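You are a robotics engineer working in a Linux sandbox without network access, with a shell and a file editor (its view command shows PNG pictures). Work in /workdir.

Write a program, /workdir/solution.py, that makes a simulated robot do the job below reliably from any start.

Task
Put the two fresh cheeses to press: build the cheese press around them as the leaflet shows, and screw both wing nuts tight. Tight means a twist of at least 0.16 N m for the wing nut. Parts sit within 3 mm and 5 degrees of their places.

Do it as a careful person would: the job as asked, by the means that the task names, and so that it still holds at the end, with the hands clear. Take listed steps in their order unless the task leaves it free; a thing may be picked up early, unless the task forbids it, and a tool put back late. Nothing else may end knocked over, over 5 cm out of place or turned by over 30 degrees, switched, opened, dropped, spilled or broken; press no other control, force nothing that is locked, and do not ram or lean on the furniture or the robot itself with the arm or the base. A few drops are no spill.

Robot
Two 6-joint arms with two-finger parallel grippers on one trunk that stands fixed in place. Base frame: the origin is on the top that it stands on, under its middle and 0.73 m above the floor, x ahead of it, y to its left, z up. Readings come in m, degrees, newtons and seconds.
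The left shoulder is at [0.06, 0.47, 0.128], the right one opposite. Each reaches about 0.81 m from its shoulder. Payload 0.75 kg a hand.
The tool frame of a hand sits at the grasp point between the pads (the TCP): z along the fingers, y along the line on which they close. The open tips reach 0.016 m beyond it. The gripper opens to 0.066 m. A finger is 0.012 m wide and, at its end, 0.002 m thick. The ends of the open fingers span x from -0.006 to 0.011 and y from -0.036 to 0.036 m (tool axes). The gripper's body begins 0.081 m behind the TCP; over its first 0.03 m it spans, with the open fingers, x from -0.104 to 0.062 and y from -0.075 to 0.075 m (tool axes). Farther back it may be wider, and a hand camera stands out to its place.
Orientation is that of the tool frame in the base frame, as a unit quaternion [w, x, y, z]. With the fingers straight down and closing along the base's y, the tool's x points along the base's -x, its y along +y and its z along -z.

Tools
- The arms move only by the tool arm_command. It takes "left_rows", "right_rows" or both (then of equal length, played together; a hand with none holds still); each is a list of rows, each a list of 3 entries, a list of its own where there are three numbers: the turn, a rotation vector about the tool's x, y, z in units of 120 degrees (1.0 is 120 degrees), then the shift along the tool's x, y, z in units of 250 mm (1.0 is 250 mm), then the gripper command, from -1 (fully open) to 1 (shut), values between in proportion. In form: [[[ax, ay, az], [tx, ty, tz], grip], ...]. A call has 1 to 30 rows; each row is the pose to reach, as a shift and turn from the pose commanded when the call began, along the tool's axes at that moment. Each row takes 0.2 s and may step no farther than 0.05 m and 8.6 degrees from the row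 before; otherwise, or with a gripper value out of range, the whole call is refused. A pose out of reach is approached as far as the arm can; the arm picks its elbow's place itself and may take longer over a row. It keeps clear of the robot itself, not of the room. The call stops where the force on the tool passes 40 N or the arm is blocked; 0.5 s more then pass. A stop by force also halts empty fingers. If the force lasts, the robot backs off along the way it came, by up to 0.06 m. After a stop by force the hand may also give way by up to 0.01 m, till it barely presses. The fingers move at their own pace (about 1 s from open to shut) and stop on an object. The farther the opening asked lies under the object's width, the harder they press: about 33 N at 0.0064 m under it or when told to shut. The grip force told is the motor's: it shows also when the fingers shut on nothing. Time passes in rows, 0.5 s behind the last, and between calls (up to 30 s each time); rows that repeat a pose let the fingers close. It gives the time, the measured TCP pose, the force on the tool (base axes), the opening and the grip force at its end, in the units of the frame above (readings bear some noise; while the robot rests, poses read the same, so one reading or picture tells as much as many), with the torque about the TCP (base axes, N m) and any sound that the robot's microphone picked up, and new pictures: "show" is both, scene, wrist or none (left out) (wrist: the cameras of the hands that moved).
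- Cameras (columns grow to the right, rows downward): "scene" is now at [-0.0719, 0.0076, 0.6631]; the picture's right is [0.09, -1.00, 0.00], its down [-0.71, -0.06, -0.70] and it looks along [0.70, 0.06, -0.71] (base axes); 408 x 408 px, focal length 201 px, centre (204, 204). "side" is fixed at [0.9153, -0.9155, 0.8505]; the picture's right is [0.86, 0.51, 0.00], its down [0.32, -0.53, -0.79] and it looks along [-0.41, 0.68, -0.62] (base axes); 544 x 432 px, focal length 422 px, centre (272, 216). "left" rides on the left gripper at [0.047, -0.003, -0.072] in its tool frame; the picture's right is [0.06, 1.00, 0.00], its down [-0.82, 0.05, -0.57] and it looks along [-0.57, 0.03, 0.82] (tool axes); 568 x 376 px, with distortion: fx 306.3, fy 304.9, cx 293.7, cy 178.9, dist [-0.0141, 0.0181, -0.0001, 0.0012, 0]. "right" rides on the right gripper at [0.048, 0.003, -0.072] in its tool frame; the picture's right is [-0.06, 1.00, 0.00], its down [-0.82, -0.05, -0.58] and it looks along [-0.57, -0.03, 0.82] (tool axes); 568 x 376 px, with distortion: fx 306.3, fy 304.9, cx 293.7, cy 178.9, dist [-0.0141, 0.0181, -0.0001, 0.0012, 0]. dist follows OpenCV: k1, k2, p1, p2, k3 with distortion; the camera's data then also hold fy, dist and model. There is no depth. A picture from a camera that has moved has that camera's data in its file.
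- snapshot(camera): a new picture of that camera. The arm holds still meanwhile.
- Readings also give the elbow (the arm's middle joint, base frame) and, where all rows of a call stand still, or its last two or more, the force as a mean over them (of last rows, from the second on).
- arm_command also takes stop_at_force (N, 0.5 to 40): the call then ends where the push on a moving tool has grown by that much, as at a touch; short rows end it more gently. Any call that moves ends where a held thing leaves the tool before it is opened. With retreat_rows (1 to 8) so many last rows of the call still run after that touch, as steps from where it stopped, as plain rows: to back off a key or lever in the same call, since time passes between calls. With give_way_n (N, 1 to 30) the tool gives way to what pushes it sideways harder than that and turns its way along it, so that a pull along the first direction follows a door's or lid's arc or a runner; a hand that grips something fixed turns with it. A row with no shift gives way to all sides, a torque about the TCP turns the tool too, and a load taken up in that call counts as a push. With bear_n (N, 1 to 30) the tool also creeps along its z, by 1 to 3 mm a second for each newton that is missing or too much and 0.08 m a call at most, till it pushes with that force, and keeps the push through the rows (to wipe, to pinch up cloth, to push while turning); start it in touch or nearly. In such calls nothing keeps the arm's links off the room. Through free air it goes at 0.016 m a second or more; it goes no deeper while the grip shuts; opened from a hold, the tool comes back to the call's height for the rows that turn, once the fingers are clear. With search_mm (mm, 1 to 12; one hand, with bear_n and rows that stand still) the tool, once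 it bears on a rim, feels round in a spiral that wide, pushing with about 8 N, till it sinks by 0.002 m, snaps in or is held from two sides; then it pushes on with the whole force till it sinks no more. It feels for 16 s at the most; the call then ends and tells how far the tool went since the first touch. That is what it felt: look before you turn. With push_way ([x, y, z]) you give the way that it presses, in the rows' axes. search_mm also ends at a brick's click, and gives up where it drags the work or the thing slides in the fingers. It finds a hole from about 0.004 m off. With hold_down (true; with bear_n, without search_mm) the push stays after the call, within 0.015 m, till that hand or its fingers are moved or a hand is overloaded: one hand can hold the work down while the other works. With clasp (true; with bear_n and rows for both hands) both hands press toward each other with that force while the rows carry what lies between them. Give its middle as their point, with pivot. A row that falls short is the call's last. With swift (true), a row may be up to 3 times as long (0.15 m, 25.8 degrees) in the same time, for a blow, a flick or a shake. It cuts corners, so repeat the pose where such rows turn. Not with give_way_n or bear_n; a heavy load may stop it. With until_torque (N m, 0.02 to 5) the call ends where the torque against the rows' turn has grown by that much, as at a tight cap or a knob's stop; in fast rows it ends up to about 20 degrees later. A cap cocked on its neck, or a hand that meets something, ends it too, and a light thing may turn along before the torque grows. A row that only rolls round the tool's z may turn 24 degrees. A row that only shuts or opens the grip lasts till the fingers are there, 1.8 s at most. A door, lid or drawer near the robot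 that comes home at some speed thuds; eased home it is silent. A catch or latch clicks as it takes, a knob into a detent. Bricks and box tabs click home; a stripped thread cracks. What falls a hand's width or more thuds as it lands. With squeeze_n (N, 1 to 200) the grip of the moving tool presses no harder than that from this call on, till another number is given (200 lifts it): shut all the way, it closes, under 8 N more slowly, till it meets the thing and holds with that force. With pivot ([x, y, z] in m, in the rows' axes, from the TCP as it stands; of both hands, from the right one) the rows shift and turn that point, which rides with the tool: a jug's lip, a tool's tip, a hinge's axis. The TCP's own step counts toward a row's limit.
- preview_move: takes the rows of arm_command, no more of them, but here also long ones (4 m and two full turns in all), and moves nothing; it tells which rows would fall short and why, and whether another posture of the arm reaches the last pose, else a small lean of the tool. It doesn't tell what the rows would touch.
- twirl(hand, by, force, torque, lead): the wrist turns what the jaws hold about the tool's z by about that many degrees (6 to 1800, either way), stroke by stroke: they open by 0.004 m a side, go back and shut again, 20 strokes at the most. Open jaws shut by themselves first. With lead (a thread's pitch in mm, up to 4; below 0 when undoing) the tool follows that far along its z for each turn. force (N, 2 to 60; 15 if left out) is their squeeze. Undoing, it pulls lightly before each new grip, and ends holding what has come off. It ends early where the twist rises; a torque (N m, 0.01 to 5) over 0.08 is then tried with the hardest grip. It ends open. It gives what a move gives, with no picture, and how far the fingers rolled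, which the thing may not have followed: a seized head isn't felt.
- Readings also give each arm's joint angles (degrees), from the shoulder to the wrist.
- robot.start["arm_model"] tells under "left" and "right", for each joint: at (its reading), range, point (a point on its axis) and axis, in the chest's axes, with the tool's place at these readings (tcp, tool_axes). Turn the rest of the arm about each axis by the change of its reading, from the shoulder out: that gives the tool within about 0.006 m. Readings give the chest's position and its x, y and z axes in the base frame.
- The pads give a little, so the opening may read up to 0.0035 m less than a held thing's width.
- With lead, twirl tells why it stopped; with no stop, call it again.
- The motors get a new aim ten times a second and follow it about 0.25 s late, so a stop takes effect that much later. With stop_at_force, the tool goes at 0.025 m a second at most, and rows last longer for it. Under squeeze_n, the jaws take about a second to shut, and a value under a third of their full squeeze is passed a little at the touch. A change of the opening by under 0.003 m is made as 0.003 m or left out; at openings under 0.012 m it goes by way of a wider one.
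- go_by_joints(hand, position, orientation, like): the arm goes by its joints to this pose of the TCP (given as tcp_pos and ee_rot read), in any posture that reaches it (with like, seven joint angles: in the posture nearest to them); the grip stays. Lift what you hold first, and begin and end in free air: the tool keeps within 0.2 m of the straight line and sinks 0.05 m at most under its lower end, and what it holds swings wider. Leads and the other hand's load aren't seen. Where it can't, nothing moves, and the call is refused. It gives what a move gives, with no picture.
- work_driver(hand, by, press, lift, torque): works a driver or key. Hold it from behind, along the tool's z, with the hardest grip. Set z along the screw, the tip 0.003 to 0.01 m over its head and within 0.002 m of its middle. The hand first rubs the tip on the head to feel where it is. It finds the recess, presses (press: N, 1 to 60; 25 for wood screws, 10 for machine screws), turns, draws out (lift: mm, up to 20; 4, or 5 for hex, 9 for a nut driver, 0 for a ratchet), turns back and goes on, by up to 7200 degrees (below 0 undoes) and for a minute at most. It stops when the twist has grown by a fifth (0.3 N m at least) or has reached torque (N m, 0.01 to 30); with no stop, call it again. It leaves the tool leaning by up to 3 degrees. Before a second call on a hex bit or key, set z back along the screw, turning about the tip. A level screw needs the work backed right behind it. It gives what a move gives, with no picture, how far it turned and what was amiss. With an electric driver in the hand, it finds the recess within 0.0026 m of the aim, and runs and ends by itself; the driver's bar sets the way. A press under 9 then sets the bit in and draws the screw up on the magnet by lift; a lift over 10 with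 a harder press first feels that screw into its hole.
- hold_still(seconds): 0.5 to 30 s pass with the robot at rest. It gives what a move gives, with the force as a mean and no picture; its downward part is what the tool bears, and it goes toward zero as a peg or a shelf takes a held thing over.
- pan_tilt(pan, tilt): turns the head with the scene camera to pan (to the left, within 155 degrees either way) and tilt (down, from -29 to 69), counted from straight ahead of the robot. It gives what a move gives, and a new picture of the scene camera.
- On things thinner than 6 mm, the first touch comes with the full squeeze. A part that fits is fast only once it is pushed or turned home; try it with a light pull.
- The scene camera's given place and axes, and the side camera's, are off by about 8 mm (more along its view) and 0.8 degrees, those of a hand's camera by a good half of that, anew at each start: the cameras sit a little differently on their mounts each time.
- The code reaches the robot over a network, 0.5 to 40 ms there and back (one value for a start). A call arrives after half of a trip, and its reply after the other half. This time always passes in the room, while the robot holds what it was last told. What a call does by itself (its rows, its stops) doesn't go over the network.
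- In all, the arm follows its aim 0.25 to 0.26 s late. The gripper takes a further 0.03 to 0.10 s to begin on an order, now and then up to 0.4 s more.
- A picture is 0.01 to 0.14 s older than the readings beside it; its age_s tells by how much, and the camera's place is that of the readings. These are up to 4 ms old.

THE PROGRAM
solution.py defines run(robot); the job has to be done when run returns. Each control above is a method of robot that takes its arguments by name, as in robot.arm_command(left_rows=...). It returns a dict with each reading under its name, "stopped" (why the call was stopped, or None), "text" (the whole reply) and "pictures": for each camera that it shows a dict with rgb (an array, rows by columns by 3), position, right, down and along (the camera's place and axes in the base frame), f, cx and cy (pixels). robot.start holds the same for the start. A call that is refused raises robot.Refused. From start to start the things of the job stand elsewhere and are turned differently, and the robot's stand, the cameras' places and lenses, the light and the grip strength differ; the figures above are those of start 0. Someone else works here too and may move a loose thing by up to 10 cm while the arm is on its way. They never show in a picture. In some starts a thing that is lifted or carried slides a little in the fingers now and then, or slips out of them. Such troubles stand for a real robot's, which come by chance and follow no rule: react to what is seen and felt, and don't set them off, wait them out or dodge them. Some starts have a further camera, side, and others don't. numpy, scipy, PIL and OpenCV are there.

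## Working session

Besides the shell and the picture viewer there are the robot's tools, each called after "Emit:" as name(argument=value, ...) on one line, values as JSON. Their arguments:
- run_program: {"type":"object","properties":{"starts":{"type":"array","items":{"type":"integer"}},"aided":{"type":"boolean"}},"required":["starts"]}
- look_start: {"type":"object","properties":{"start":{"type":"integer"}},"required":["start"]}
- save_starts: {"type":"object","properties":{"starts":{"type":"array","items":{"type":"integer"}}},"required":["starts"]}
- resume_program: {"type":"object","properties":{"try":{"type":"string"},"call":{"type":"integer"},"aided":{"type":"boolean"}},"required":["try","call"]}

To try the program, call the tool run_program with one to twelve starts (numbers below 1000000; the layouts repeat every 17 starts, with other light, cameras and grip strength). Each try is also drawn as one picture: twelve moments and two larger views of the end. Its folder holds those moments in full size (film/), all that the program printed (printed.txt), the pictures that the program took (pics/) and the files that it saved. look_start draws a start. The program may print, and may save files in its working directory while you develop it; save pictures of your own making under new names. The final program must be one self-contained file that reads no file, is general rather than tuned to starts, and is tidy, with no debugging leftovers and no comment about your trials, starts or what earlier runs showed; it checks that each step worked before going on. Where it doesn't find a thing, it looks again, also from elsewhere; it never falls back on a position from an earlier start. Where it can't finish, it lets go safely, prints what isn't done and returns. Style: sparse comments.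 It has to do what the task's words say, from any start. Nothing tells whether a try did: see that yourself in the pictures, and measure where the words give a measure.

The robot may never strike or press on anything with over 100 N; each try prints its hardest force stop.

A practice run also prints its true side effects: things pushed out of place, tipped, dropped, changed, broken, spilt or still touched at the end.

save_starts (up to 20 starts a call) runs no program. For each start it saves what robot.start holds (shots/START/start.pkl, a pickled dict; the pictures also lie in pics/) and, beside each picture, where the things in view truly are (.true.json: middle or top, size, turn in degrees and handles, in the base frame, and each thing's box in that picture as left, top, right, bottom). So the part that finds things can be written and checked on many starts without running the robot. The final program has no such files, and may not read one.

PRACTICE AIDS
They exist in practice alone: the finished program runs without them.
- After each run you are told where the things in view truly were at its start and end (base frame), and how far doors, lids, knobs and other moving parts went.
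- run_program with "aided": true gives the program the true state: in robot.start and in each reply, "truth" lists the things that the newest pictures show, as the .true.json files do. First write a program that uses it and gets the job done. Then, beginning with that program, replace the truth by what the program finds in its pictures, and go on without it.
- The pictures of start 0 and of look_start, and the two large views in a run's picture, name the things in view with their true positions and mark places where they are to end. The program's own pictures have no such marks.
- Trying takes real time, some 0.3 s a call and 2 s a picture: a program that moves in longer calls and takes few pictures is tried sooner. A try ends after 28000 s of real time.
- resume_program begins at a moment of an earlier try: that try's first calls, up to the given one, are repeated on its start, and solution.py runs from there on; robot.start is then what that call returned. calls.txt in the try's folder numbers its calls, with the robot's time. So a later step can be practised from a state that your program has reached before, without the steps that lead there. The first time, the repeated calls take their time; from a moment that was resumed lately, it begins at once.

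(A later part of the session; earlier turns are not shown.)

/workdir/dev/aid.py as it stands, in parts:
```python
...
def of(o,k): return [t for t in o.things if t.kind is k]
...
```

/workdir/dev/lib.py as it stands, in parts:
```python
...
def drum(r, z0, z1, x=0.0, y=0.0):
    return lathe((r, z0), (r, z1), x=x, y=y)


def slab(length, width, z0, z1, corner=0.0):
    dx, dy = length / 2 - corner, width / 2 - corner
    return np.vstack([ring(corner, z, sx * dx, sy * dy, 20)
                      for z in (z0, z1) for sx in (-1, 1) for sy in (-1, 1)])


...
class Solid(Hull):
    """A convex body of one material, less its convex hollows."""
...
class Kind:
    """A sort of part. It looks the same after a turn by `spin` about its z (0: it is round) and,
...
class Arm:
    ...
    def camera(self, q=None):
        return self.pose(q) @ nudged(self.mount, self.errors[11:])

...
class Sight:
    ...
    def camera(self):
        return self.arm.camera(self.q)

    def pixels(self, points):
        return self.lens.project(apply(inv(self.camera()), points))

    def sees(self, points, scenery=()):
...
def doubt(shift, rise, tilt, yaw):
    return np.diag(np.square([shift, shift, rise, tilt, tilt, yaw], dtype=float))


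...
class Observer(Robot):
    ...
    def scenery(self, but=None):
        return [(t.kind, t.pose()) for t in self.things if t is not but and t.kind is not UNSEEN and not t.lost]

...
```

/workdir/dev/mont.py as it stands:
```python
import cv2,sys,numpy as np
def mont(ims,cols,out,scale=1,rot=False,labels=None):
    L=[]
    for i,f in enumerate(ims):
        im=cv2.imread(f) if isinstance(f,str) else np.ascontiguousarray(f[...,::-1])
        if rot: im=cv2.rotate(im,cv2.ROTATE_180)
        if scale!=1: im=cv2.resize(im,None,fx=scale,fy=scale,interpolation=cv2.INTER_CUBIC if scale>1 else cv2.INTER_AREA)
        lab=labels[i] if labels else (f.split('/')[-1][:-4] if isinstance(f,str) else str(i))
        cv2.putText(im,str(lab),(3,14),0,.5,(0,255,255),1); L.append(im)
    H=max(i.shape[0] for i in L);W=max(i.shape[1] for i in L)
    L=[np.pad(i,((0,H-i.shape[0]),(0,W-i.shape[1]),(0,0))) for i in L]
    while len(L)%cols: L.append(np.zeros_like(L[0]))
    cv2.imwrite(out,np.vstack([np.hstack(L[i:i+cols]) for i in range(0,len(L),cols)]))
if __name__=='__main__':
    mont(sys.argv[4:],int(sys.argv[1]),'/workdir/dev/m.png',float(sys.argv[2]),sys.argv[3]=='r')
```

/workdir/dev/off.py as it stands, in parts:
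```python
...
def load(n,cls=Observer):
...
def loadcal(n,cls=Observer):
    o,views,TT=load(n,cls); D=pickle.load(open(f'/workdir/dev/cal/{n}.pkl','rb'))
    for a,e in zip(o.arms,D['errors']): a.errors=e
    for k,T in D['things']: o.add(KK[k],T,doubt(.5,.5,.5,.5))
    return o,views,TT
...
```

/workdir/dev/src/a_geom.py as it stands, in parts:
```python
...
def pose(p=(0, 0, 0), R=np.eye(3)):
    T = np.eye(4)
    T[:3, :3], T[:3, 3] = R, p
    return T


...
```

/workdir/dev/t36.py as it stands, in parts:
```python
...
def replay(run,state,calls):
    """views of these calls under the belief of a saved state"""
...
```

```bash
cd /workdir/dev; cat src/h_look.py src/h_seek.py; cat rec.py; cat t36.py | head -50
```

```text
# ---------------------------------------------------------------- looking

# Tool poses of the right arm for a survey: x, y, z, azimuth and lean.
SURVEY = [(0.55, -0.45, 0.28, -120, -30), (0.32, -0.35, 0.26, 0, -15), (0.32, -0.12, 0.26, 0, 0),
          (0.42, -0.15, 0.25, 70, 0), (0.55, -0.25, 0.28, 180, -30), (0.5, -0.55, 0.28, 90, 0),
          (0.35, -0.55, 0.28, 60, 0)]
PARKED = np.array([0, -15, 100, 0, 90, 0])
LEAST = 0.42  # the merit from which on a fit is trusted


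def strain(q):
    """Grows as a posture nears the joints' limits, and as the arm straightens and so gets shaky."""
    limits = np.maximum(1 - np.minimum(q - JOINT_LOW, JOINT_HIGH - q) / 12, 0)
    return limits @ limits + (max(80 - q[2], 0) / 33) ** 2


class Observer(Robot):
    """Keeps the belief up to date from the hands' cameras."""

    def __init__(self, controls):
        super().__init__(controls)
        self.belief = Belief()
        for arm in self.arms:
            self.belief.reset(arm, np.diag(ARM_DOUBT ** 2))

    def add(self, kind, T, cov):
        self.things.append(Thing(kind, T))
        self.belief.reset(self.things[-1], cov)
        return self.things[-1]

    def put(self, thing, parent, T, cov):
        """From now on the thing is believed to be at T and to move with its parent."""
        thing.parent, thing.local = parent, inv(parent.pose()) @ T if parent else T
        self.belief.reset(thing, cov)

    def all_of(self, kind):
        return [thing for thing in self.things if thing.kind is kind]

    def scenery(self, but=None):
        return [(t.kind, t.pose()) for t in self.things if t is not but and t.kind is not UNSEEN and not t.lost]

    def travel(self, arm, goal, **options):
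        self.belief.loosen(arm, np.diag(ARM_DRIFT ** 2))
        return super().travel(arm, goal, **options)

    def park(self, arm):
        if np.abs(arm.q - PARKED).max() > 2:
            self.travel(arm, PARKED)

    def view(self, arm, reply=None):
        reply = reply or self.send({arm: [arm.aim]}, show="wrist")
        return View(reply["pictures"][arm.side], arm, self.other(arm))

    def study(self, view, slack=0.12, skip=None):
        """Fits the things in a view, the large ones first."""
        fits = {}
        for thing in sorted(self.things, key=lambda t: -t.kind.radius):
            if thing is not skip and not thing.lost and thing.kind not in (LEAFLET, PEGS, UNSEEN):
                if view.sees(thing.points()).mean() > 0.12:
                    fits[thing] = self.belief.observe(view, thing, self.scenery(thing), LEAST, slack)
        return fits

    def track(self, views, thing, wide):
        """Follows a thing that may have shifted by as much as `wide`; gives the merit of its fit."""
        for view in views:
            self.study(view, skip=thing)
        scenery, T = self.scenery(thing), thing.pose()
        near, far = [Fit(views, thing.kind, T, cov, scenery) for cov in (doubt(0.7, 0.7, 0.7, 0.7), wide)]
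        if far.merit > max(near.merit + 0.06, LEAST):
            note("      shifted", thing.kind.name, near.merit, far.merit, step_to(T, far.pose))
            self.put(thing, thing.parent, far.pose, doubt(1, 1, 1.5, 1.5))
        fits = [self.belief.observe(view, thing, scenery, LEAST) for view in views]
        return max(fit.merit * fit.taken for fit in fits)

    def vantage(self, arm, points, but=None, unlike=(), coming=()):
        """The posture from which the arm's camera best sees these points, and from a new side."""
        centre, scenery, options = points.mean(0), self.scenery(but), []
        sides = [view.camera()[:3, 3] - centre for view in unlike]
        for azimuth, pitch, distance in product(range(0, 360, 20), (15, 40, 65), (0.18, 0.24, 0.32)):
            q = arm.solve(arm.facing(centre, azimuth, pitch, distance))
            if q is not None:
                novelty = min([angle(arm.camera(q)[:3, 3] - centre, side) for side in sides], default=90)
                options.append((strain(q) / 2 + distance / 0.08 + (max(70 - novelty, 0) / 30) ** 2
                                + abs(pitch - 45) / 50 + norm(q - arm.q) / 300, q))
        found = []
        for cost, q in sorted(options, key=first):
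            if len(found) > 2 and cost > sorted(option[0] for option in found)[2]:
                break
            if min(self.room(arm, [q], arm.width)[0], self.elbow_room(arm, [q], coming)[0]) > 0.015:
                seen = Sight(arm, q, self.other(arm)).sees(points, scenery).mean()
                if seen > 0.15:
                    found.append((cost + 7 * (1 - seen), q))
        for _, q in sorted(found, key=first)[:3]:
            with suppress(Trouble):
                self.route(arm, q)
                return q
        return None

    def behold(self, arm, points, **options):
        """A view of these points, if the arm can get one."""
        q = self.vantage(arm, points, **options)
        return [] if q is None else [self.view(arm, self.travel(arm, q, show="wrist"))]

    def survey(self, arm):
        side, views = 1 if arm is self.right else -1, []
        for x, y, z, azimuth, lean in SURVEY:
            q = arm.reach(pointing((x, side * y, z), side * azimuth, lean))
            views.append(self.view(arm, self.travel(arm, q, show="wrist")))
        self.park(arm)
        return views


# ---------------------------------------------------------------- finding

CELL = 0.003
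GRID = np.moveaxis(np.mgrid[0.2:0.82:CELL, -0.75:0.75:CELL, 0:1], 0, -1)[:, :, 0]
TABLE = (GRID[..., 0] > 0.27) & (GRID[..., 0] < 0.78) & (np.abs(GRID[..., 1]) < 0.64)
PARTS = [PAN, BAR, HOOP, HOOP, CHEESE, CHEESE, FOLLOWER, FOLLOWER, SPRING, SPRING, COLLAR, COLLAR, NUT, NUT]


def stencil(kind, yaw):
    """A filter that answers to the part's footprint on another colour."""
    body, reach = kind.solids[0], int(kind.radius / CELL) + 6
    cells = np.moveaxis(np.mgrid[-reach:reach + 1, -reach:reach + 1, 0:1], 0, -1)[:, :, 0] * CELL
    depth = body.depth(cells @ turn(Z * yaw) + body.centre)
    inside, around = depth < 0, (depth > 0.003) & (depth < 0.015)
    return inside / inside.sum() - around / around.sum()


class Finder(Observer):
    """Finds parts by their colour and makes sure of them by their edges."""

    def rating(self, fit, but=None):
        """How well a fit agrees with the pictures, less what it floats or sinks into other things."""
        gap = self.gaps(moved_balls(fit.pose, fit.kind.balls), [but] + self.all_of(PEGS)).min()
        twin = any(norm((t.pose() - fit.pose)[:3, 3]) < 1.5 * t.kind.half.min()
                   for t in self.all_of(fit.kind) if t is not but)
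        return fit.merit + 0.3 * fit.contrast - max(abs(gap) / MM - 2, 0) * 0.03 - twin

    def ground(self, places, but):
        """The places lifted onto what is known to lie there."""
        heights = np.zeros(len(places))
        for kind, T in self.scenery(but):
            if kind in (TRAY, BASE, PAN):
                near = np.linalg.norm(places - T[:3, 3], axis=1) < kind.radius + 0.02
                eye = T[:3, 3] * [1, 1, 0] + Z * 20
                rays = (places[near] - eye) @ T[:3, :3]
                top = 20 * (1 - kind.solids[0].entry(apply(inv(T), eye), rays))
                heights[near] = np.maximum(heights[near], top)
        return places + np.outer(heights, Z)

    def sightings(self, kind, views, region, but=None):
        """Places on the ground, with headings, where the views show a patch like the part."""
        places, scenery = self.ground(GRID[region], but), self.scenery(but)
        points = places + Z * (kind.solids[0].centre[2] - kind.corners[:, 2].min())
        shades = np.array([view.shades(kind.skin, points) for view in views])
        if kind in (TRAY, BASE):
            shades = 0.35 * shades + 0.65 * (1 - np.array([view.shades("table", points) for view in views]))
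        some = shades.max(0) > 0.3
        alike, weights = [(k, T) for k, T in scenery if k.skin in PALE and kind.skin in PALE], []
        for view in views:
            rays = points[some] - view.camera()[:3, 3]
            seen = view.sees(points[some], scenery) & view.sees(points[some] + unit(rays) * 0.03, alike)
            weights.append(seen / (rays ** 2).sum(1))
        votes, cells = np.zeros(region.shape, np.float32), tuple(np.argwhere(region)[some].T)
        votes[cells] = (weights * shades[:, some]).sum(0) / (np.sum(weights, 0) + 4)
        yaws = range(0, 180, 4) if kind.radius > 0.05 else [0]
        answers = np.array([cv2.filter2D(votes, -1, stencil(kind, yaw), borderType=cv2.BORDER_CONSTANT)[region]
                            for yaw in yaws])
        best, found = answers.max(0), []
        while len(found) < 5 and best.max() > 0.04:
            i = best.argmax()
            note("   sighting", kind.name, places[i] / MM, best[i])
            found.append((places[i], yaws[answers[:, i].argmax()]))
            best[np.linalg.norm((places - places[i])[:, :2], axis=1) < 1.5 * kind.half[:2].min() + 0.01] = 0
        return found

    def identify(self, kind, views, place, yaw, but):
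        """The best fit of a part that lies level or leans at a place."""
        scenery, points = self.scenery(but), apply(kind.resting(place, 0, yaw), kind.balls[:, :3])
        views = sorted(views, key=lambda v: -v.sees(points, scenery).mean() / norm(v.camera()[:3, 3] - place))[:4]
        large, fits = kind.radius > 0.05, []
        for tilt in kind.tilts:
            for turned_by in [0] if large or not (tilt % 180 or kind.spin) else range(0, 360, 30):
                T = kind.resting(place, tilt, yaw + turned_by)
                if not any(likeness(kind, T, S) for S, _ in fits):
                    fits.append((T, Fit(views, kind, T, doubt(5, 0.5, 0.5, 3 if large else 12), scenery)))
        level = sorted([(self.rating(fit, but), fit) for _, fit in fits], key=first, reverse=True)
        starts = [fit.pose for rating, fit in level[:3] if rating > max(0.3, level[0][0] - 0.2)]
        if 0.2 < level[0][0] < 0.75 and not large:
            starts += [kind.resting(place * [1, 1, 0.5], 25, way) for way in range(0, 360, 60)]
        leaning = [Fit(views, kind, T, doubt(4, 4, 4 if large else 12, 2 if large else 10), scenery) for T in starts]
        rating, best = max(level[:1] + [(self.rating(fit, but) - 0.03, fit) for fit in leaning], key=first)
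        again = Fit(views, kind, best.pose, doubt(1.5, 1, 2, 2), scenery)
        return max((rating, best), (self.rating(again, but) - 0.03, again), key=first)

    def find(self, kind, views, region, but=None):
        """The pose of a part that is not yet known, or None."""
        found = [(0.5, None)]
        for place, yaw in self.sightings(kind, views, region, but):
            rating, fit = self.identify(kind, views, place, yaw, but)
            note("   candidate", kind.name, fit.pose[:3, 3] / MM, angle(fit.pose[:3, 2], Z), fit.merit, fit.contrast, rating)
            found.append((rating, fit.pose))
            if rating > 0.7:
                break
        return max(found, key=first)[1]

    def lay(self, thing, T):
        """Believes a thing to lie at T, on whatever is under it."""
        def gap():
            return self.gaps(moved_balls(thing.pose(), thing.kind.balls), others).min() / MM
        others = [t for t in self.things if t.kind is not TRAY or t is thing]
        self.put(thing, None, T, doubt(2, 1.5, 2, 2))
        tilt = angle(T[:3, 2], Z)
        if min(tilt, 180 - tilt) < 3 and abs(gap()) < 3:
            thing.local = turned(T, turn_onto(T[:3, 2], Z * np.sign(T[2, 2])), T[:3, 3])
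            self.put(thing, None, shifted(thing.local, -Z * gap() * MM), doubt(2, 0.4, 0.5, 2))
        elif abs(gap()) < 3:
            self.put(thing, None, shifted(T, -Z * gap() * MM / 2), doubt(2, 0.8, 2, 2))

    def calibrate(self, views):
        """Finds the trays and the base in rough views, and with them the errors of the arms."""
        def support(kind, T):
            fits = [Fit([view], kind, T, doubt(20, 10, 3, 5), []) for view in views]
            return sum(fit.merit + fit.contrast for fit in fits)
        for slacks in ((8, 5), (5, 3, 1.5)):
            self.things = []
            for kind, count in ((TRAY, 2), (BASE, 1)):
                for place, yaw in self.sightings(kind, views, TABLE)[:count]:
                    poses = [kind.resting(place * [1, 1, 0], 0, yaw + quarter) for quarter in (0, 90)]
                    self.add(kind, max(poses, key=lambda T: support(kind, T)), doubt(15, 0.3, 0.1, 5))
            for slack, view in product(slacks, views):
                self.study(view, slack)

    def recognise(self, views):
        """Maps the table from a survey."""
        def add_best(kind, fits):
            self.add(kind, max(fits, key=lambda fit: fit.merit + 0.3 * fit.contrast).pose, doubt(1, 1, 1, 1))
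        self.calibrate(views)
        add_best(LEAFLET, [Fit(views, LEAFLET_FACE, flat(0.2, y), doubt(25, 0.5, 0.3, 6), [])
                           for y in np.arange(-0.15, 0.16, 0.06)])
        for kinds, slack in ((PARTS[:8], 0.6), (PARTS[8:], 0.12)):
            for kind in kinds:
                T = self.find(kind, views, TABLE)
                if T is not None:
                    self.lay(self.add(kind, T, doubt(2, 2, 2, 2)), T)
            for view in views:
                self.study(view, slack)
        add_best(PEGS, [Fit(views, PEGS, T, doubt(0.5, 0.3, 0.1, 0.2), self.scenery())
                        for tray in self.all_of(TRAY) for T in spun(tray.pose(), 180)])

    def search(self, kind, around, thing=None):
        """Looks for a part in ever wider circles, from ever new sides."""
        views = []
        for radius in (0.14, 0.2, 0.35, 2):
            ring_of_places = around * [1, 1, 0] + ring(min(radius * 0.6, 0.2) / MM, 20, n=12)
            for arm in sorted(self.arms, key=lambda arm: norm(arm.shoulder - around)):
                for _ in range(2):
                    if radius < 1 and (radius > 0.15 or len(views) < 2):
                        self.park(self.other(arm))
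                        views += self.behold(arm, ring_of_places, but=thing, unlike=views)
                if radius > 1:
                    views += self.survey(arm)
            for view in views:
                self.study(view, skip=thing)
            T = views and self.find(kind, views, np.linalg.norm((GRID - around)[..., :2], axis=2) < radius, thing)
            if T is not None and len(T):
                thing = thing or self.add(kind, T, doubt(2, 2, 2, 2))
                self.lay(thing, T)
                return self.track(views[-3:], thing, doubt(2, 1, 2, 2))
        raise Stuck(f"a {kind.name} is nowhere to be seen")


import pickle,numpy as np
np.set_printoptions(suppress=True,linewidth=200,precision=2)
class Rec:
    """logging wrapper round the robot"""
    def __init__(s,robot,first=0):
        s.first=first
        s.robot=robot; s.start=robot.start; s.Refused=robot.Refused; s.log=[dict(kind='start',kw={},r=robot.start)]; s.tag=''
    def __getattr__(s,name):
        def call(**kw):
            r=getattr(s.robot,name)(**kw); s.log.append(dict(kind=name,kw=kw,r=r,tag=s.tag))
            extra=[l for l in r['text'].split('\n') if not l.startswith(('time','left_','right_','chest','head pan')) and 'joints allow' not in l and l!='taken']
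            if extra or r['stopped']: print('   !',s.count(),r['stopped'],[e for e in extra if not r['stopped'] or r['stopped'] not in e])
            return r
        return call
    def count(s): return s.first+len(s.log)-1
    def save(s,**k): pickle.dump(dict(log=s.log,first=s.first,**k),open('log.pkl','wb'))
from aid import *
def replay(run,state,calls):
    """views of these calls under the belief of a saved state"""
    d=glob.glob(f'/workdir/runs/{run}_start*')[0]; L=pickle.load(open(d+'/log.pkl','rb')); log=L['log']; first=L.get('first',0)
    o=undump(sorted(glob.glob(f'{d}/state_{state}_*'))[0]); V=[]
    for i,l in enumerate(log):
        if i+first in calls and l['kind']!='snapshot':
            for a in o.arms: a.read(l['r'])
            for a in o.arms:
                if a.side in l['r']['pictures']: V.append(View(l['r']['pictures'][a.side],a,o.other(a))); V[-1].call=i+first; V[-1].truth=l['r'].get('truth')
    return o,V
if __name__=='__main__':
    o,V=replay('027',1,range(21,33)); pan=of(o,PAN)[0]; print([v.call for v in V], pan.pose()[:3,3],heading(pan.pose()[:3,0]))
    ims=[]
    for v in V[:2]:
        for s in ((0,0,0,0,0,0),(-2.8,-2.5,0,0,0,0),(-2.8,2.5,0,0,0,0)):
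            f=Fit([v],PAN,nudged(pan.pose(),np.array(s)),doubt(1,.3,.3,1),o.scenery(pan)); print(round(f.merit,2),step_to(pan.pose(),f.pose))
        ims+=[cv2.resize(v.rgb,None,fx=1.5,fy=1.5),cv2.resize(draw(v,[(PAN,pan.pose())],3),None,fx=.5,fy=.5,interpolation=cv2.INTER_AREA)]
    mont(ims,2,'m.png')
```

```bash
cd /workdir; ls; ls shots/102 shots/102/pics 2>/dev/null | head -20; python -c "
import json,glob
f=sorted(glob.glob('shots/*/pics/*scene*.true.json'))[0]
print(f); 
for t in json.load(open(f)) if isinstance(json.load(open(f)),list) else [json.load(open(f))]: print(str(t)[:3000])
"; ls runs | tail -12; cat dev/dv.py | head -60
```

```text
dev
pics
runs
shots
solution.py
start0
shots/0/pics/000_scene.true.json
{'time_s': 0.0, 'things': [{'name': 'cheese press base', 'centre': [0.473, 0.076, 0.08], 'size': [0.25, 0.12, 0.161], 'yaw': 9.0, 'tilt': 0, 'foot_top_z': [0.0, 0.161], 'box': [185, 177, 217, 247]}, {'name': 'whey pan', 'centre': [0.465, -0.286, 0.019], 'size': [0.17, 0.09, 0.018], 'yaw': 179.0, 'tilt': 0, 'foot_top_z': [0.01, 0.028], 'box': [274, 211, 304, 248]}, {'name': 'press bar', 'centre': [0.438, -0.101, 0.016], 'size': [0.24, 0.03, 0.018], 'yaw': 163.0, 'tilt': 9, 'foot_top_z': [0.0, 0.032], 'box': [229, 207, 252, 256]}, {'name': 'cheese hoop', 'centre': [0.674, 0.23, 0.03], 'size': [0.06, 0.06, 0.048], 'yaw': 153.0, 'tilt': 12, 'foot_top_z': [0.0, 0.06]}, {'name': 'fresh cheese', 'centre': [0.555, 0.247, 0.025], 'size': [0.051, 0.051, 0.03], 'yaw': -55.0, 'tilt': 0, 'foot_top_z': [0.01, 0.04]}, {'name': 'cheese follower', 'centre': [0.453, 0.292, 0.028], 'size': [0.052, 0.052, 0.036], 'yaw': 30.0, 'tilt': 0, 'foot_top_z': [0.01, 0.046], 'box': [142, 212, 155, 224]}, {'name': 'press spring', 'centre': [0.599, -0.348, 0.025], 'size': [0.02, 0.02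, 0.03], 'yaw': -118.0, 'tilt': 0, 'foot_top_z': [0.01, 0.04], 'box': [293, 201, 300, 208]}, {'name': 'spring collar', 'centre': [0.506, -0.368, 0.012], 'size': [0.024, 0.024, 0.01], 'yaw': 7.0, 'tilt': 41, 'foot_top_z': [-0.002, 0.025]}, {'name': 'cheese hoop', 'centre': [0.69, 0.403, 0.03], 'size': [0.06, 0.06, 0.048], 'yaw': 1.0, 'tilt': 12, 'foot_top_z': [0.0, 0.06], 'box': [135, 179, 146, 186]}, {'name': 'fresh cheese', 'centre': [0.495, 0.443, 0.025], 'size': [0.051, 0.051, 0.03], 'yaw': -135.0, 'tilt': 0, 'foot_top_z': [0.01, 0.04], 'box': [110, 201, 124, 213]}, {'name': 'cheese follower', 'centre': [0.385, 0.393, 0.028], 'size': [0.052, 0.052, 0.036], 'yaw': -63.0, 'tilt': 0, 'foot_top_z': [0.01, 0.046], 'box': [111, 223, 126, 235]}, {'name': 'press spring', 'centre': [0.646, -0.379, 0.015], 'size': [0.02, 0.02, 0.03], 'yaw': -113.0, 'tilt': 0, 'foot_top_z': [0.0, 0.03]}, {'name': 'spring collar', 'centre': [0.588, -0.284, 0.015], 'size': [0.024, 0.024, 0.01], 'yaw': 89.0, 'tilt': 0, 'foot_top_z': [0.01, 0.02]}, {'name': 'wing nut', 'centre': [0.634, -0.264, 0.018], 'size': [0.041, 0.016, 0.021], 'yaw': -90.0, 'tilt': 90, 'foot_top_z': [0.01, 0.026]}, {'name': 'wing nut', 'centre': [0.506, -0.205, 0.018], 'size': [0.041, 0.016, 0.021], 'yaw': -13.0, 'tilt': 90, 'foot_top_z': [0.01, 0.026]}, {'name': 'leaflet', 'centre': [0.18, 0.088, 0.133], 'size': [0.42, 0.193, 0.265], 'yaw': 91.0, 'tilt': 0, 'foot_top_z': [0.0, 0.265], 'box': [80, 258, 274, 331]}]}
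018_start106
019_start106
020_start106
021_start106
022_start106
023_start106
024_start106
025_start106
026_start106
027_start106
028_start106
029_start106
from lib import *
import pickle,json,glob,rec,time
from mont import mont
KN={'cheese press base':BASE,'whey pan':PAN,'press bar':BAR,'cheese hoop':HOOP,'fresh cheese':CHEESE,'cheese follower':FOLLOWER,'press spring':SPRING,'spring collar':COLLAR,'wing nut':NUT,'cheese hoop board':TRAY,'press bar board':TRAY}
def tpose(t):
    c=list(t['centre']); k=KN[t['name']]
    if k is BASE: c[2]=0
    if k is TRAY: c[2]=.005
    return flat(*c,t['yaw'])
def truths(log):
    th={}
    for l in log:
        for t in l['r'].get('truth') or []:
            if t['name'] in KN: th[(t['name'],round(t['centre'][0],2),round(t['centre'][1],2))]=t
    return list(th.values())
def draw(view,items,S=2,scenery=None):
    im=cv2.resize(view.rgb,None,fx=S,fy=S,interpolation=cv2.INTER_CUBIC)
    for i,(k,T) in enumerate(items):
        t=Trace(view,k,T,[o for j,o in enumerate(items) if j!=i] if scenery is None else scenery)
        for p,r in zip(t.pixels,t.rim): cv2.circle(im,tuple(np.round((p+.5)*S-.5).astype(int)),0 if S<2 else 1,(255,0,255) if r else (0,0,255),-1)
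    return im
```

```bash
cd /workdir; ls runs/029_start106 runs/029_start106/film | head -50; grep -n "" runs/029_start106/calls.txt | sed -n 55,100p; tail -30 runs/029_start106/printed.txt; cat dev/t41.py | head -30
```

```text
runs/029_start106:
calls.txt
film
film.png
log.pkl
pics
printed.txt
solution.py
state_0_4.pkl
state_1_20.pkl
state_2_45.pkl
state_end_268.pkl

runs/029_start106/film:
00_0s.png
01_24s.png
02_47s.png
03_75s.png
04_99s.png
05_133s.png
06_185s.png
07_231s.png
08_286s.png
09_354s.png
10_439s.png
11_523s.png
55:55 129.3 s arm_command
56:56 131.2 s arm_command
57:57 133.1 s arm_command
58:58 135.2 s hold_still
59:59 138.2 s arm_command
60:60 139.0 s go_by_joints
61:61 139.8 s go_by_joints
62:62 145.6 s arm_command
63:63 150.4 s arm_command
64:64 152.5 s arm_command
65:65 154.0 s arm_command
66:66 155.3 s arm_command
67:67 157.3 s arm_command
68:68 159.4 s arm_command
69:69 163.7 s arm_command
70:70 165.6 s arm_command
71:71 167.9 s arm_command
72:72 170.1 s arm_command
73:73 171.6 s arm_command
74:74 173.1 s arm_command
75:75 174.9 s arm_command
76:76 176.8 s arm_command
77:77 178.7 s arm_command
78:78 185.4 s arm_command
79:79 189.5 s arm_command
80:80 193.5 s arm_command
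81:81 195.4 s arm_command
82:82 200.4 s arm_command
83:83 201.2 s arm_command
84:84 203.0 s arm_command
85:85 205.0 s arm_command
86:86 206.7 s arm_command
87:87 207.4 s arm_command
88:88 208.2 s arm_command
89:89 210.1 s arm_command
90:90 212.2 s arm_command
91:91 213.9 s arm_command
92:92 214.7 s arm_command
93:93 215.4 s arm_command
94:94 217.3 s arm_command
95:95 218.8 s arm_command
96:96 221.0 s arm_command
97:97 222.7 s arm_command
98:98 223.4 s arm_command
99:99 224.2 s arm_command
100:100 226.2 s arm_command
   hover [ 0.7  0.3  5.1  0.1 -0.2  0.1] [-63.  36.  75.  25.  35. 134.]
   probe 0.0 [ 2.  -2.  -0.9 -0.5 -0.7 -0.4]
      look left {'base': 0.95, ' pan': 0.62, 'hoop': 0.73} [ 1.3 -1.7 -0.9  1.3  1.3 -0.4]
      look right {'base': 0.7, ' pan': 0.61, 'hoop': 0.68} [ 1.3 -1.8 -1.   1.3  1.3 -0.5]
   aside 2.2 above 2.4
   hover [-0.7  0.3  1.9 -0.   0.1  0.1] [-63.  36.  78.  30.  31. 129.]
   probe 0.0 [ 0.5 -0.9 -1.9 -0.3 -0.3  0. ]
      look left {'base': 0.95, ' pan': 0.61, 'hoop': 0.73} [ 0.6 -0.7 -1.8 -0.1 -0.   0. ]
      look right {'base': 0.71, ' pan': 0.62, 'hoop': 0.7} [ 0.6 -0.8 -1.8 -0.   0.   0. ]
   aside 1.0 above 0.6
   hover [-0.7 -0.6  4.1 -0.2  0.  -0. ] [-63.  35.  78.  30.  31. 128.]
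   probe 0.0 [ 1.1 -1.5 -2.4 -0.5 -0.5 -0.2]
      look left {'base': 0.97, ' pan': 0.6, 'hoop': 0.74} [ 0.5 -1.  -1.9  0.1 -0.1 -0.2]
      look right {'base': 0.69, ' pan': 0.64, 'hoop': 0.73} [ 0.5 -1.1 -2.   0.1 -0.  -0.3]
   aside 1.2 above 0.5
   RECOVER the hoop does not go in
   hold 0.74
   ! 267 None ['heard: thud, thud']
   set down 0.00 [1.5 0.5 0.  0.  0.  0. ]
TROUBLE dev limit: a hoop is not where it should be
(seat), lambda: seat.thing, f"put a {seat.kind.name} in its place")
    ~~~~~~~~~~~~^^^^^^^^^^^^^^^^^^^^^^^^^^^^^^^^^^^^^^^^^^^^^^^^^^^^^^^^^^^^^^^^^^^^^^^^^^^^^^^^^^^^^^^^
  File "/workdir/dev/lib.py", line 1676, in persist
    self.recover(trouble)
    ~~~~~~~~~~~~^^^^^^^^^
  File "/workdir/dev/aid.py", line 21, in recover
    if s.troubles>LIMIT[0]: raise Stuck(f'dev limit: {t}')
                            ^^^^^^^^^^^^^^^^^^^^^^^^^^^^^^
lib.Stuck: dev limit: a hoop is not where it should be

from off import *
def crop(v,k,T,S=3,size=240):
    im=draw(v,[(k,T)],S); P=v.pixels(apply(T,k.corners))*S; c=(P.max(0)+P.min(0))/2; r=max((P.max(0)-P.min(0)).max()*.65,60)
    M=np.float32([[size/2/r,0,size/2-c[0]*size/2/r],[0,size/2/r,size/2-c[1]*size/2/r]])
    if r>size: return cv2.resize(cv2.warpAffine(im,M*3,(size*3,size*3)),(size,size),interpolation=cv2.INTER_AREA)
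    return cv2.warpAffine(im,M,(size,size))
if __name__=='__main__':
  ims=[];L=[]
  for n in (102,104,106,108):
    o,views,TT=loadcal(n); rng=np.random.default_rng(n)
    for t in o.things:
        sc=o.scenery(t); vs=sorted(views,key=lambda v:-v.sees(t.points(),sc).mean()/norm(v.camera()[:3,3]-t.pose()[:3,3]))[:3]
        ref=Fit(vs,t.kind,t.pose(),doubt(2,.5,.5,.5),sc)
        big=t.kind.radius>.05; D=doubt(6,2,2,5) if big else doubt(5,2,10,12)
        for k in range(3):
            T=nudged(ref.pose,rng.normal(size=6)*np.sqrt(np.diag(D))); V=vs[k:k+1]
            r=Fit(V,t.kind,ref.pose,doubt(.3,.3,.3,.3),sc); f=Fit(V,t.kind,T,D,sc)
            if f.merit<r.merit-.04:
                print(len(ims),t.kind.name,'%.2f %.2f | %.2f %.2f'%(r.merit,f.merit,r.contrast,f.contrast),step_to(ref.pose,T).round(),step_to(ref.pose,hunt(V,t.kind,T,D,sc)).round(1),step_to(ref.pose,f.pose).round(1)); ims.append(crop(V[0],t.kind,f.pose))
  mont(ims[:18],6,'m.png')
```

```bash
cd /workdir/dev; export OMP_NUM_THREADS=1 OPENBLAS_NUM_THREADS=1; cat > t43.py <<'E'
from t36 import *
from t41 import crop
o,V=replay('029',2,range(80,100))
print([(v.call,v.arm.side) for v in V])
for t in V[-1].truth: print(t['name'],t['centre'],t['foot_top_z'],t['tilt'])
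pan=of(o,PAN)[0]
ims=[]
for v in V[1:5]:
    f=Fit([v],PAN,pan.pose(),doubt(1.5,.3,.3,1),o.scenery(pan))
    ims.append(cv2.resize(v.rgb,None,fx=1.4,fy=1.4,interpolation=cv2.INTER_CUBIC))
mont(ims,2,'m.png')
E
python t43.py
```

```text
[(80, 'left'), (82, 'right'), (83, 'left'), (87, 'left'), (88, 'right'), (92, 'left'), (93, 'right'), (98, 'left'), (99, 'right')]
cheese press base [0.392, -0.022, 0.08] [0.0, 0.161] 0
whey pan [0.393, -0.023, 0.027] [0.018, 0.036] 0
press bar [0.49, -0.277, 0.019] [0.01, 0.028] 0
cheese hoop [0.394, -0.064, 0.046] [0.022, 0.07] 0
fresh cheese [0.548, 0.187, 0.025] [0.01, 0.04] 0
cheese follower [0.427, 0.2, 0.028] [0.01, 0.046] 0
press spring [0.63, -0.431, 0.025] [0.01, 0.04] 0
spring collar [0.624, -0.381, 0.015] [0.01, 0.02] 0
cheese hoop [0.681, 0.357, 0.03] [0.0, 0.061] 13
fresh cheese [0.533, 0.365, 0.025] [0.01, 0.04] 0
cheese follower [0.474, 0.276, 0.028] [0.01, 0.046] 0
press spring [0.53, -0.496, 0.009] [-0.004, 0.023] 90
spring collar [0.572, -0.388, 0.015] [0.01, 0.02] 0
wing nut [0.592, -0.482, 0.008] [-0.006, 0.021] 90
wing nut [0.566, -0.336, 0.021] [0.01, 0.031] 0
leaflet [0.183, 0.002, 0.133] [0.0, 0.265] 0
```

View /workdir/dev/m.png

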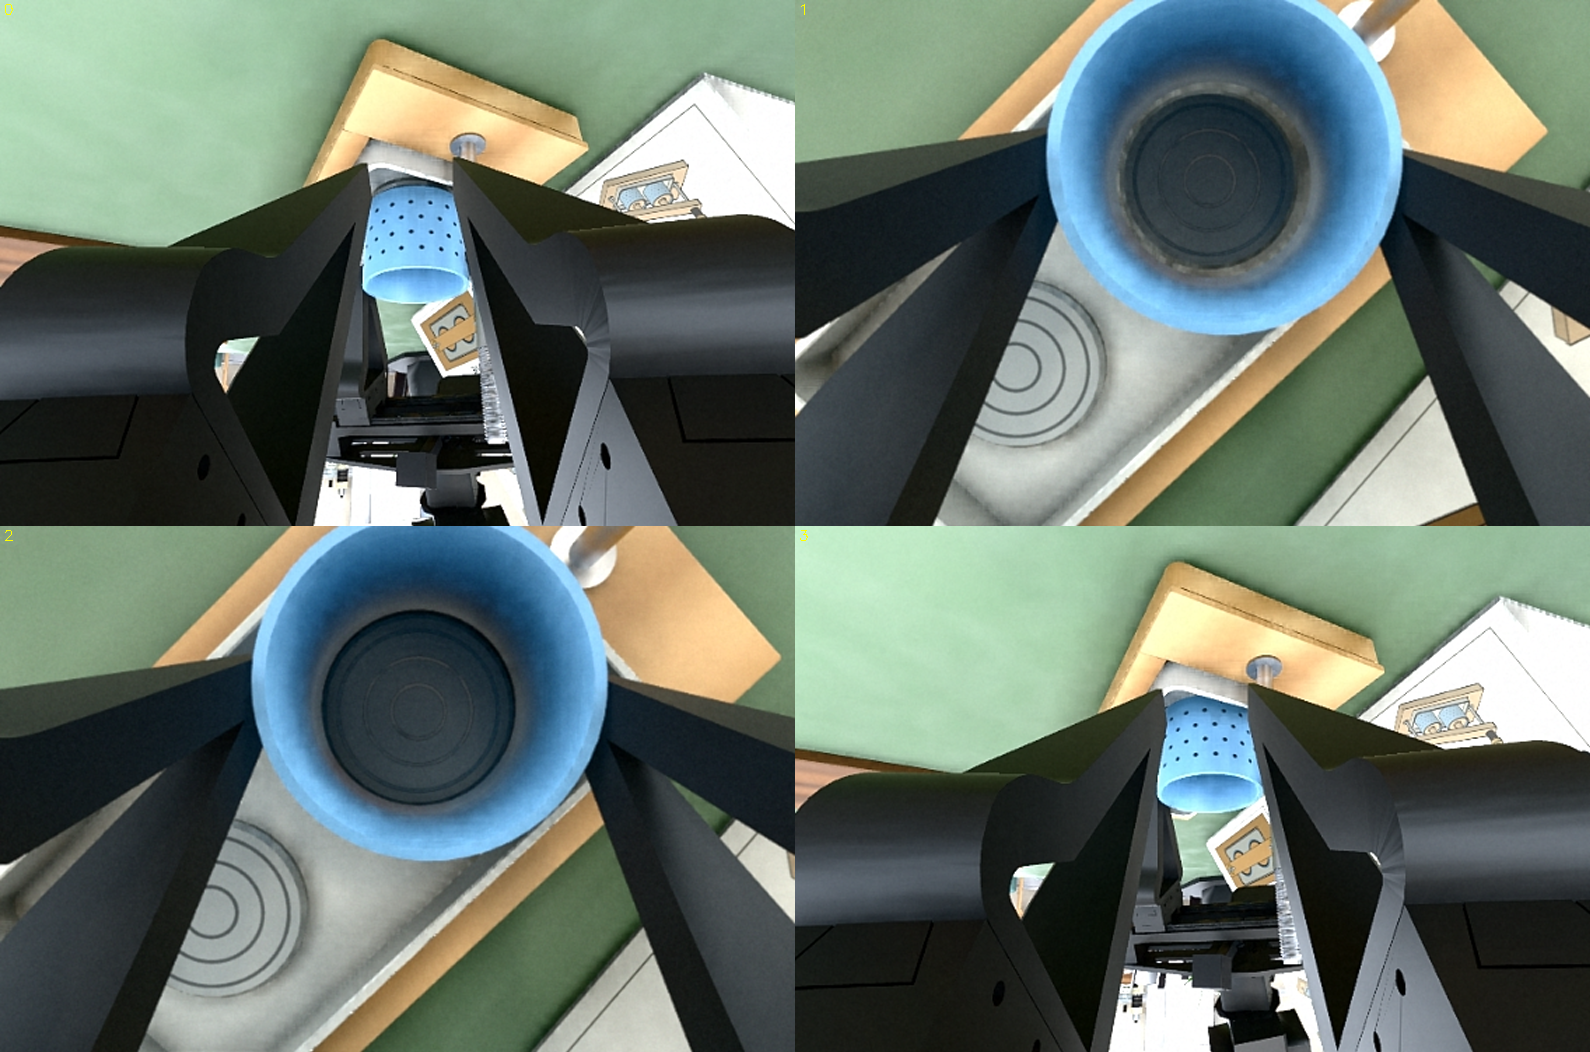

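```bash
cd /workdir/dev; export OMP_NUM_THREADS=1 OPENBLAS_NUM_THREADS=1; cat > t44.py <<'E'
from t36 import *
o,V=replay('029','end',range(255,269))
print([(v.call,v.arm.side) for v in V])
ims=[]
for v in V:
    print(v.call,v.arm.pose(v.q)[:3,3],[(t['centre'],t['tilt']) for t in v.truth if 'hoop' in t['name']])
    ims.append(v.rgb)
ims.append(cv2.resize(cv2.imread('/workdir/runs/029_start106/film/11_523s.png')[...,::-1],(568,376)))
mont(ims,2,'m.png')
E
python t44.py
```

```text
[(263, 'left'), (267, 'left'), (268, 'left')]
263 [0.37 0.56 0.07] [([0.364, 0.557, 0.053], 0), ([0.681, 0.357, 0.03], 13)]
267 [0.39 0.56 0.06] [([0.369, 0.667, -0.686], 173), ([0.681, 0.357, 0.03], 13)]
268 [0.42 0.55 0.1 ] [([0.368, 0.658, -0.706], 180), ([0.681, 0.357, 0.03], 13)]
```

View /workdir/dev/m.png

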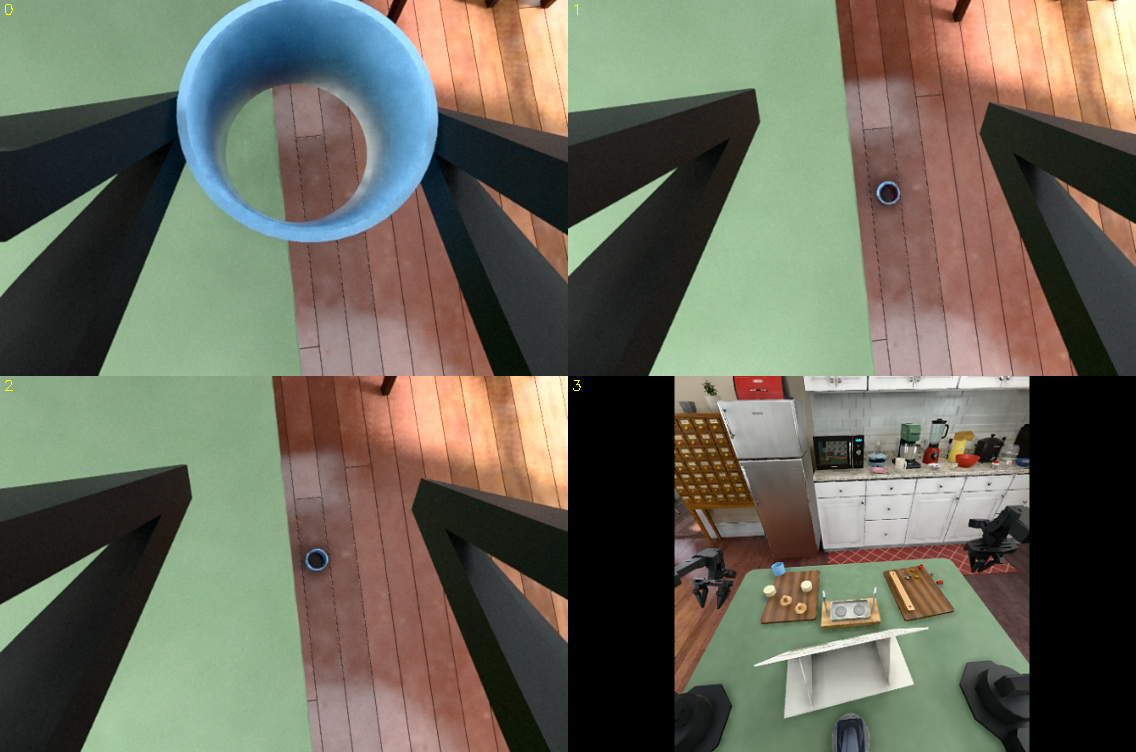

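```bash
cd /workdir/dev; export OMP_NUM_THREADS=1 OPENBLAS_NUM_THREADS=1; cat off.py | head -40; cat > t45.py <<'E'
from off import *
ims=[]
for n in range(102,119):
    o,views,TT=loadcal(n); P=GRID.reshape(-1,3); sc=o.scenery()
    num=0;den=0
    for v in views:
        w=v.sees(P)/((P-v.camera()[:3,3])**2).sum(1)**2
        px=np.rint(v.pixels(P)).astype(int).clip(0,v.lens.size-1)
        num=num+w[:,None]*v.rgb[px[:,1],px[:,0]]; den=den+w
    im=(num/(den[:,None]+1e-9)).reshape(GRID.shape).astype(np.uint8)[::-1,::-1].copy()
    for y in (-.5,.5): c=int((.75-y)/CELL); im[:,c]=(255,0,0)
    im[int((.82-.7)/CELL)]=(255,0,0)
    ims.append(im)
mont(ims,3,'m.png')
E
python t45.py
```

```text
from dv import *
np.set_printoptions(suppress=True,linewidth=200,precision=2)
def load(n,cls=Observer):
    log=pickle.load(open(glob.glob(f'/workdir/runs/01[456]_start{n}/log.pkl')[0],'rb'))['log']
    class C: start=log[0]['r']
    o=cls(C); views=[]
    for l in log[1:]:
        for a in o.arms:
            if a.side in l['r']['pictures'] and len(views)<14: a.read(l['r']); views.append(View(l["r"]["pictures"][a.side],a,o.other(a)))
    th={}
    for l in log[:22]:
        for t in l['r'].get('truth') or []: th[(t['name'],round(t['centre'][0],2),round(t['centre'][1],2))]=t
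    return o,views,list(th.values())
KK={k.name:k for k in KN.values()}
def loadcal(n,cls=Observer):
    o,views,TT=load(n,cls); D=pickle.load(open(f'/workdir/dev/cal/{n}.pkl','rb'))
    for a,e in zip(o.arms,D['errors']): a.errors=e
    for k,T in D['things']: o.add(KK[k],T,doubt(.5,.5,.5,.5))
    return o,views,TT
def ortho(views,T,w,h,res=.001,scen=()):
    g=np.mgrid[-w/2:w/2:res,-h/2:h/2:res]; P=apply(T,np.c_[g.reshape(2,-1).T,np.zeros(g[0].size)]); acc=[]
    for v in views:
        ok=v.sees(P,scen); c=sample(v.image,v.pixels(P).reshape(g[0].shape+(2,))).reshape(-1,3); c[~ok]=np.nan; acc.append(c)
    return np.nan_to_num(np.nanmedian(acc,0)).reshape(g[0].shape+(3,)).astype(np.uint8)
```

View /workdir/dev/m.png

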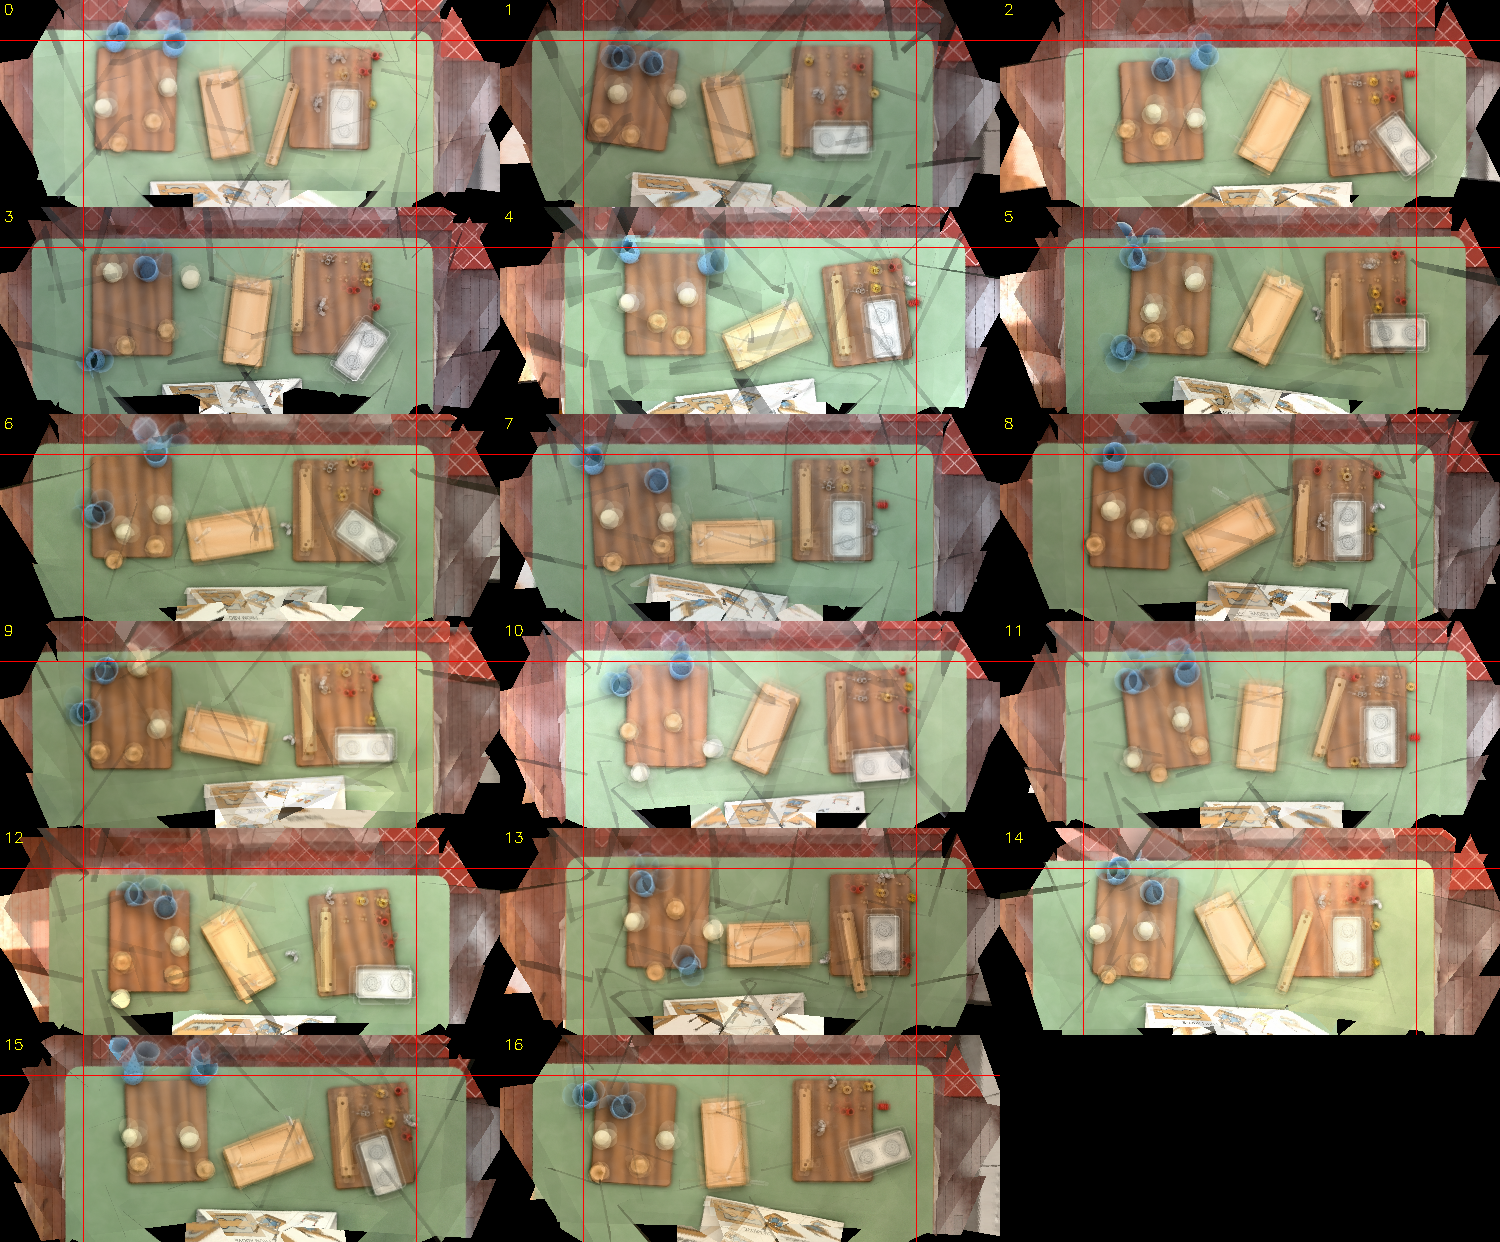

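```bash
cd /workdir/dev; export OMP_NUM_THREADS=1 OPENBLAS_NUM_THREADS=1; cat > t46.py <<'E'
from t36 import *
o,V=replay('029',1,range(21,46)); print([(v.call,v.arm.side) for v in V])
pan=of(o,PAN)[0]
o2,V2=replay('029',2,range(41,46))
pan2=of(o2,PAN)[0]
def K(fl,top,r,dx=DISC_X): return Kind("p",180,Solid("steel", slab(170, 90, -9, 9, 10), slab(164, 84, fl, 9, 7)),*[Solid("steel", drum(r, fl, top, x)) for x in (-dx, dx)])
for fl,top,r in [(-7,-3,25),(-5,-3,25),(-5,-2,25),(-5,-1,25),(-5,-2,25.5),(-5,-2,26),(-5,-2,24.5),(-5,0,25),(-5,-1,25.5),(-5,-3,24.5)]:
    k=K(fl,top,r)
    print(fl,top,r,[round(Fit([v],k,pan.pose(),doubt(4,.5,1,2),o.scenery(pan)).merit,3) for v in V[:2]],[round(Fit([v],k,pan2.pose(),doubt(1,.5,.5,1),o2.scenery(pan2)).merit,3) for v in V2])
E
python t46.py
```

```text
[(23, 'right'), (24, 'right'), (28, 'right'), (29, 'right'), (31, 'left'), (32, 'right'), (40, 'right'), (41, 'left'), (43, 'right'), (44, 'right'), (45, 'left')]
-7 -3 25 [np.float64(0.826), np.float64(0.721)] [np.float64(0.733), np.float64(0.766), np.float64(0.875), np.float64(0.744)]
-5 -3 25 [np.float64(0.788), np.float64(0.735)] [np.float64(0.687), np.float64(0.791), np.float64(0.841), np.float64(0.695)]
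-5 -2 25 [np.float64(0.828), np.float64(0.739)] [np.float64(0.705), np.float64(0.826), np.float64(0.864), np.float64(0.716)]
-5 -1 25 [np.float64(0.82), np.float64(0.736)] [np.float64(0.739), np.float64(0.872), np.float64(0.873), np.float64(0.715)]
-5 -2 25.5 [np.float64(0.82), np.float64(0.735)] [np.float64(0.698), np.float64(0.826), np.float64(0.806), np.float64(0.706)]
-5 -2 26 [np.float64(0.851), np.float64(0.743)] [np.float64(0.699), np.float64(0.797), np.float64(0.848), np.float64(0.697)]
-5 -2 24.5 [np.float64(0.832), np.float64(0.752)] [np.float64(0.717), np.float64(0.816), np.float64(0.868), np.float64(0.743)]
-5 0 25 [np.float64(0.777), np.float64(0.722)] [np.float64(0.693), np.float64(0.84), np.float64(0.869), np.float64(0.705)]
-5 -1 25.5 [np.float64(0.817), np.float64(0.719)] [np.float64(0.709), np.float64(0.805), np.float64(0.816), np.float64(0.663)]
-5 -3 24.5 [np.float64(0.822), np.float64(0.751)] [np.float64(0.698), np.float64(0.807), np.float64(0.826), np.float64(0.709)]
```

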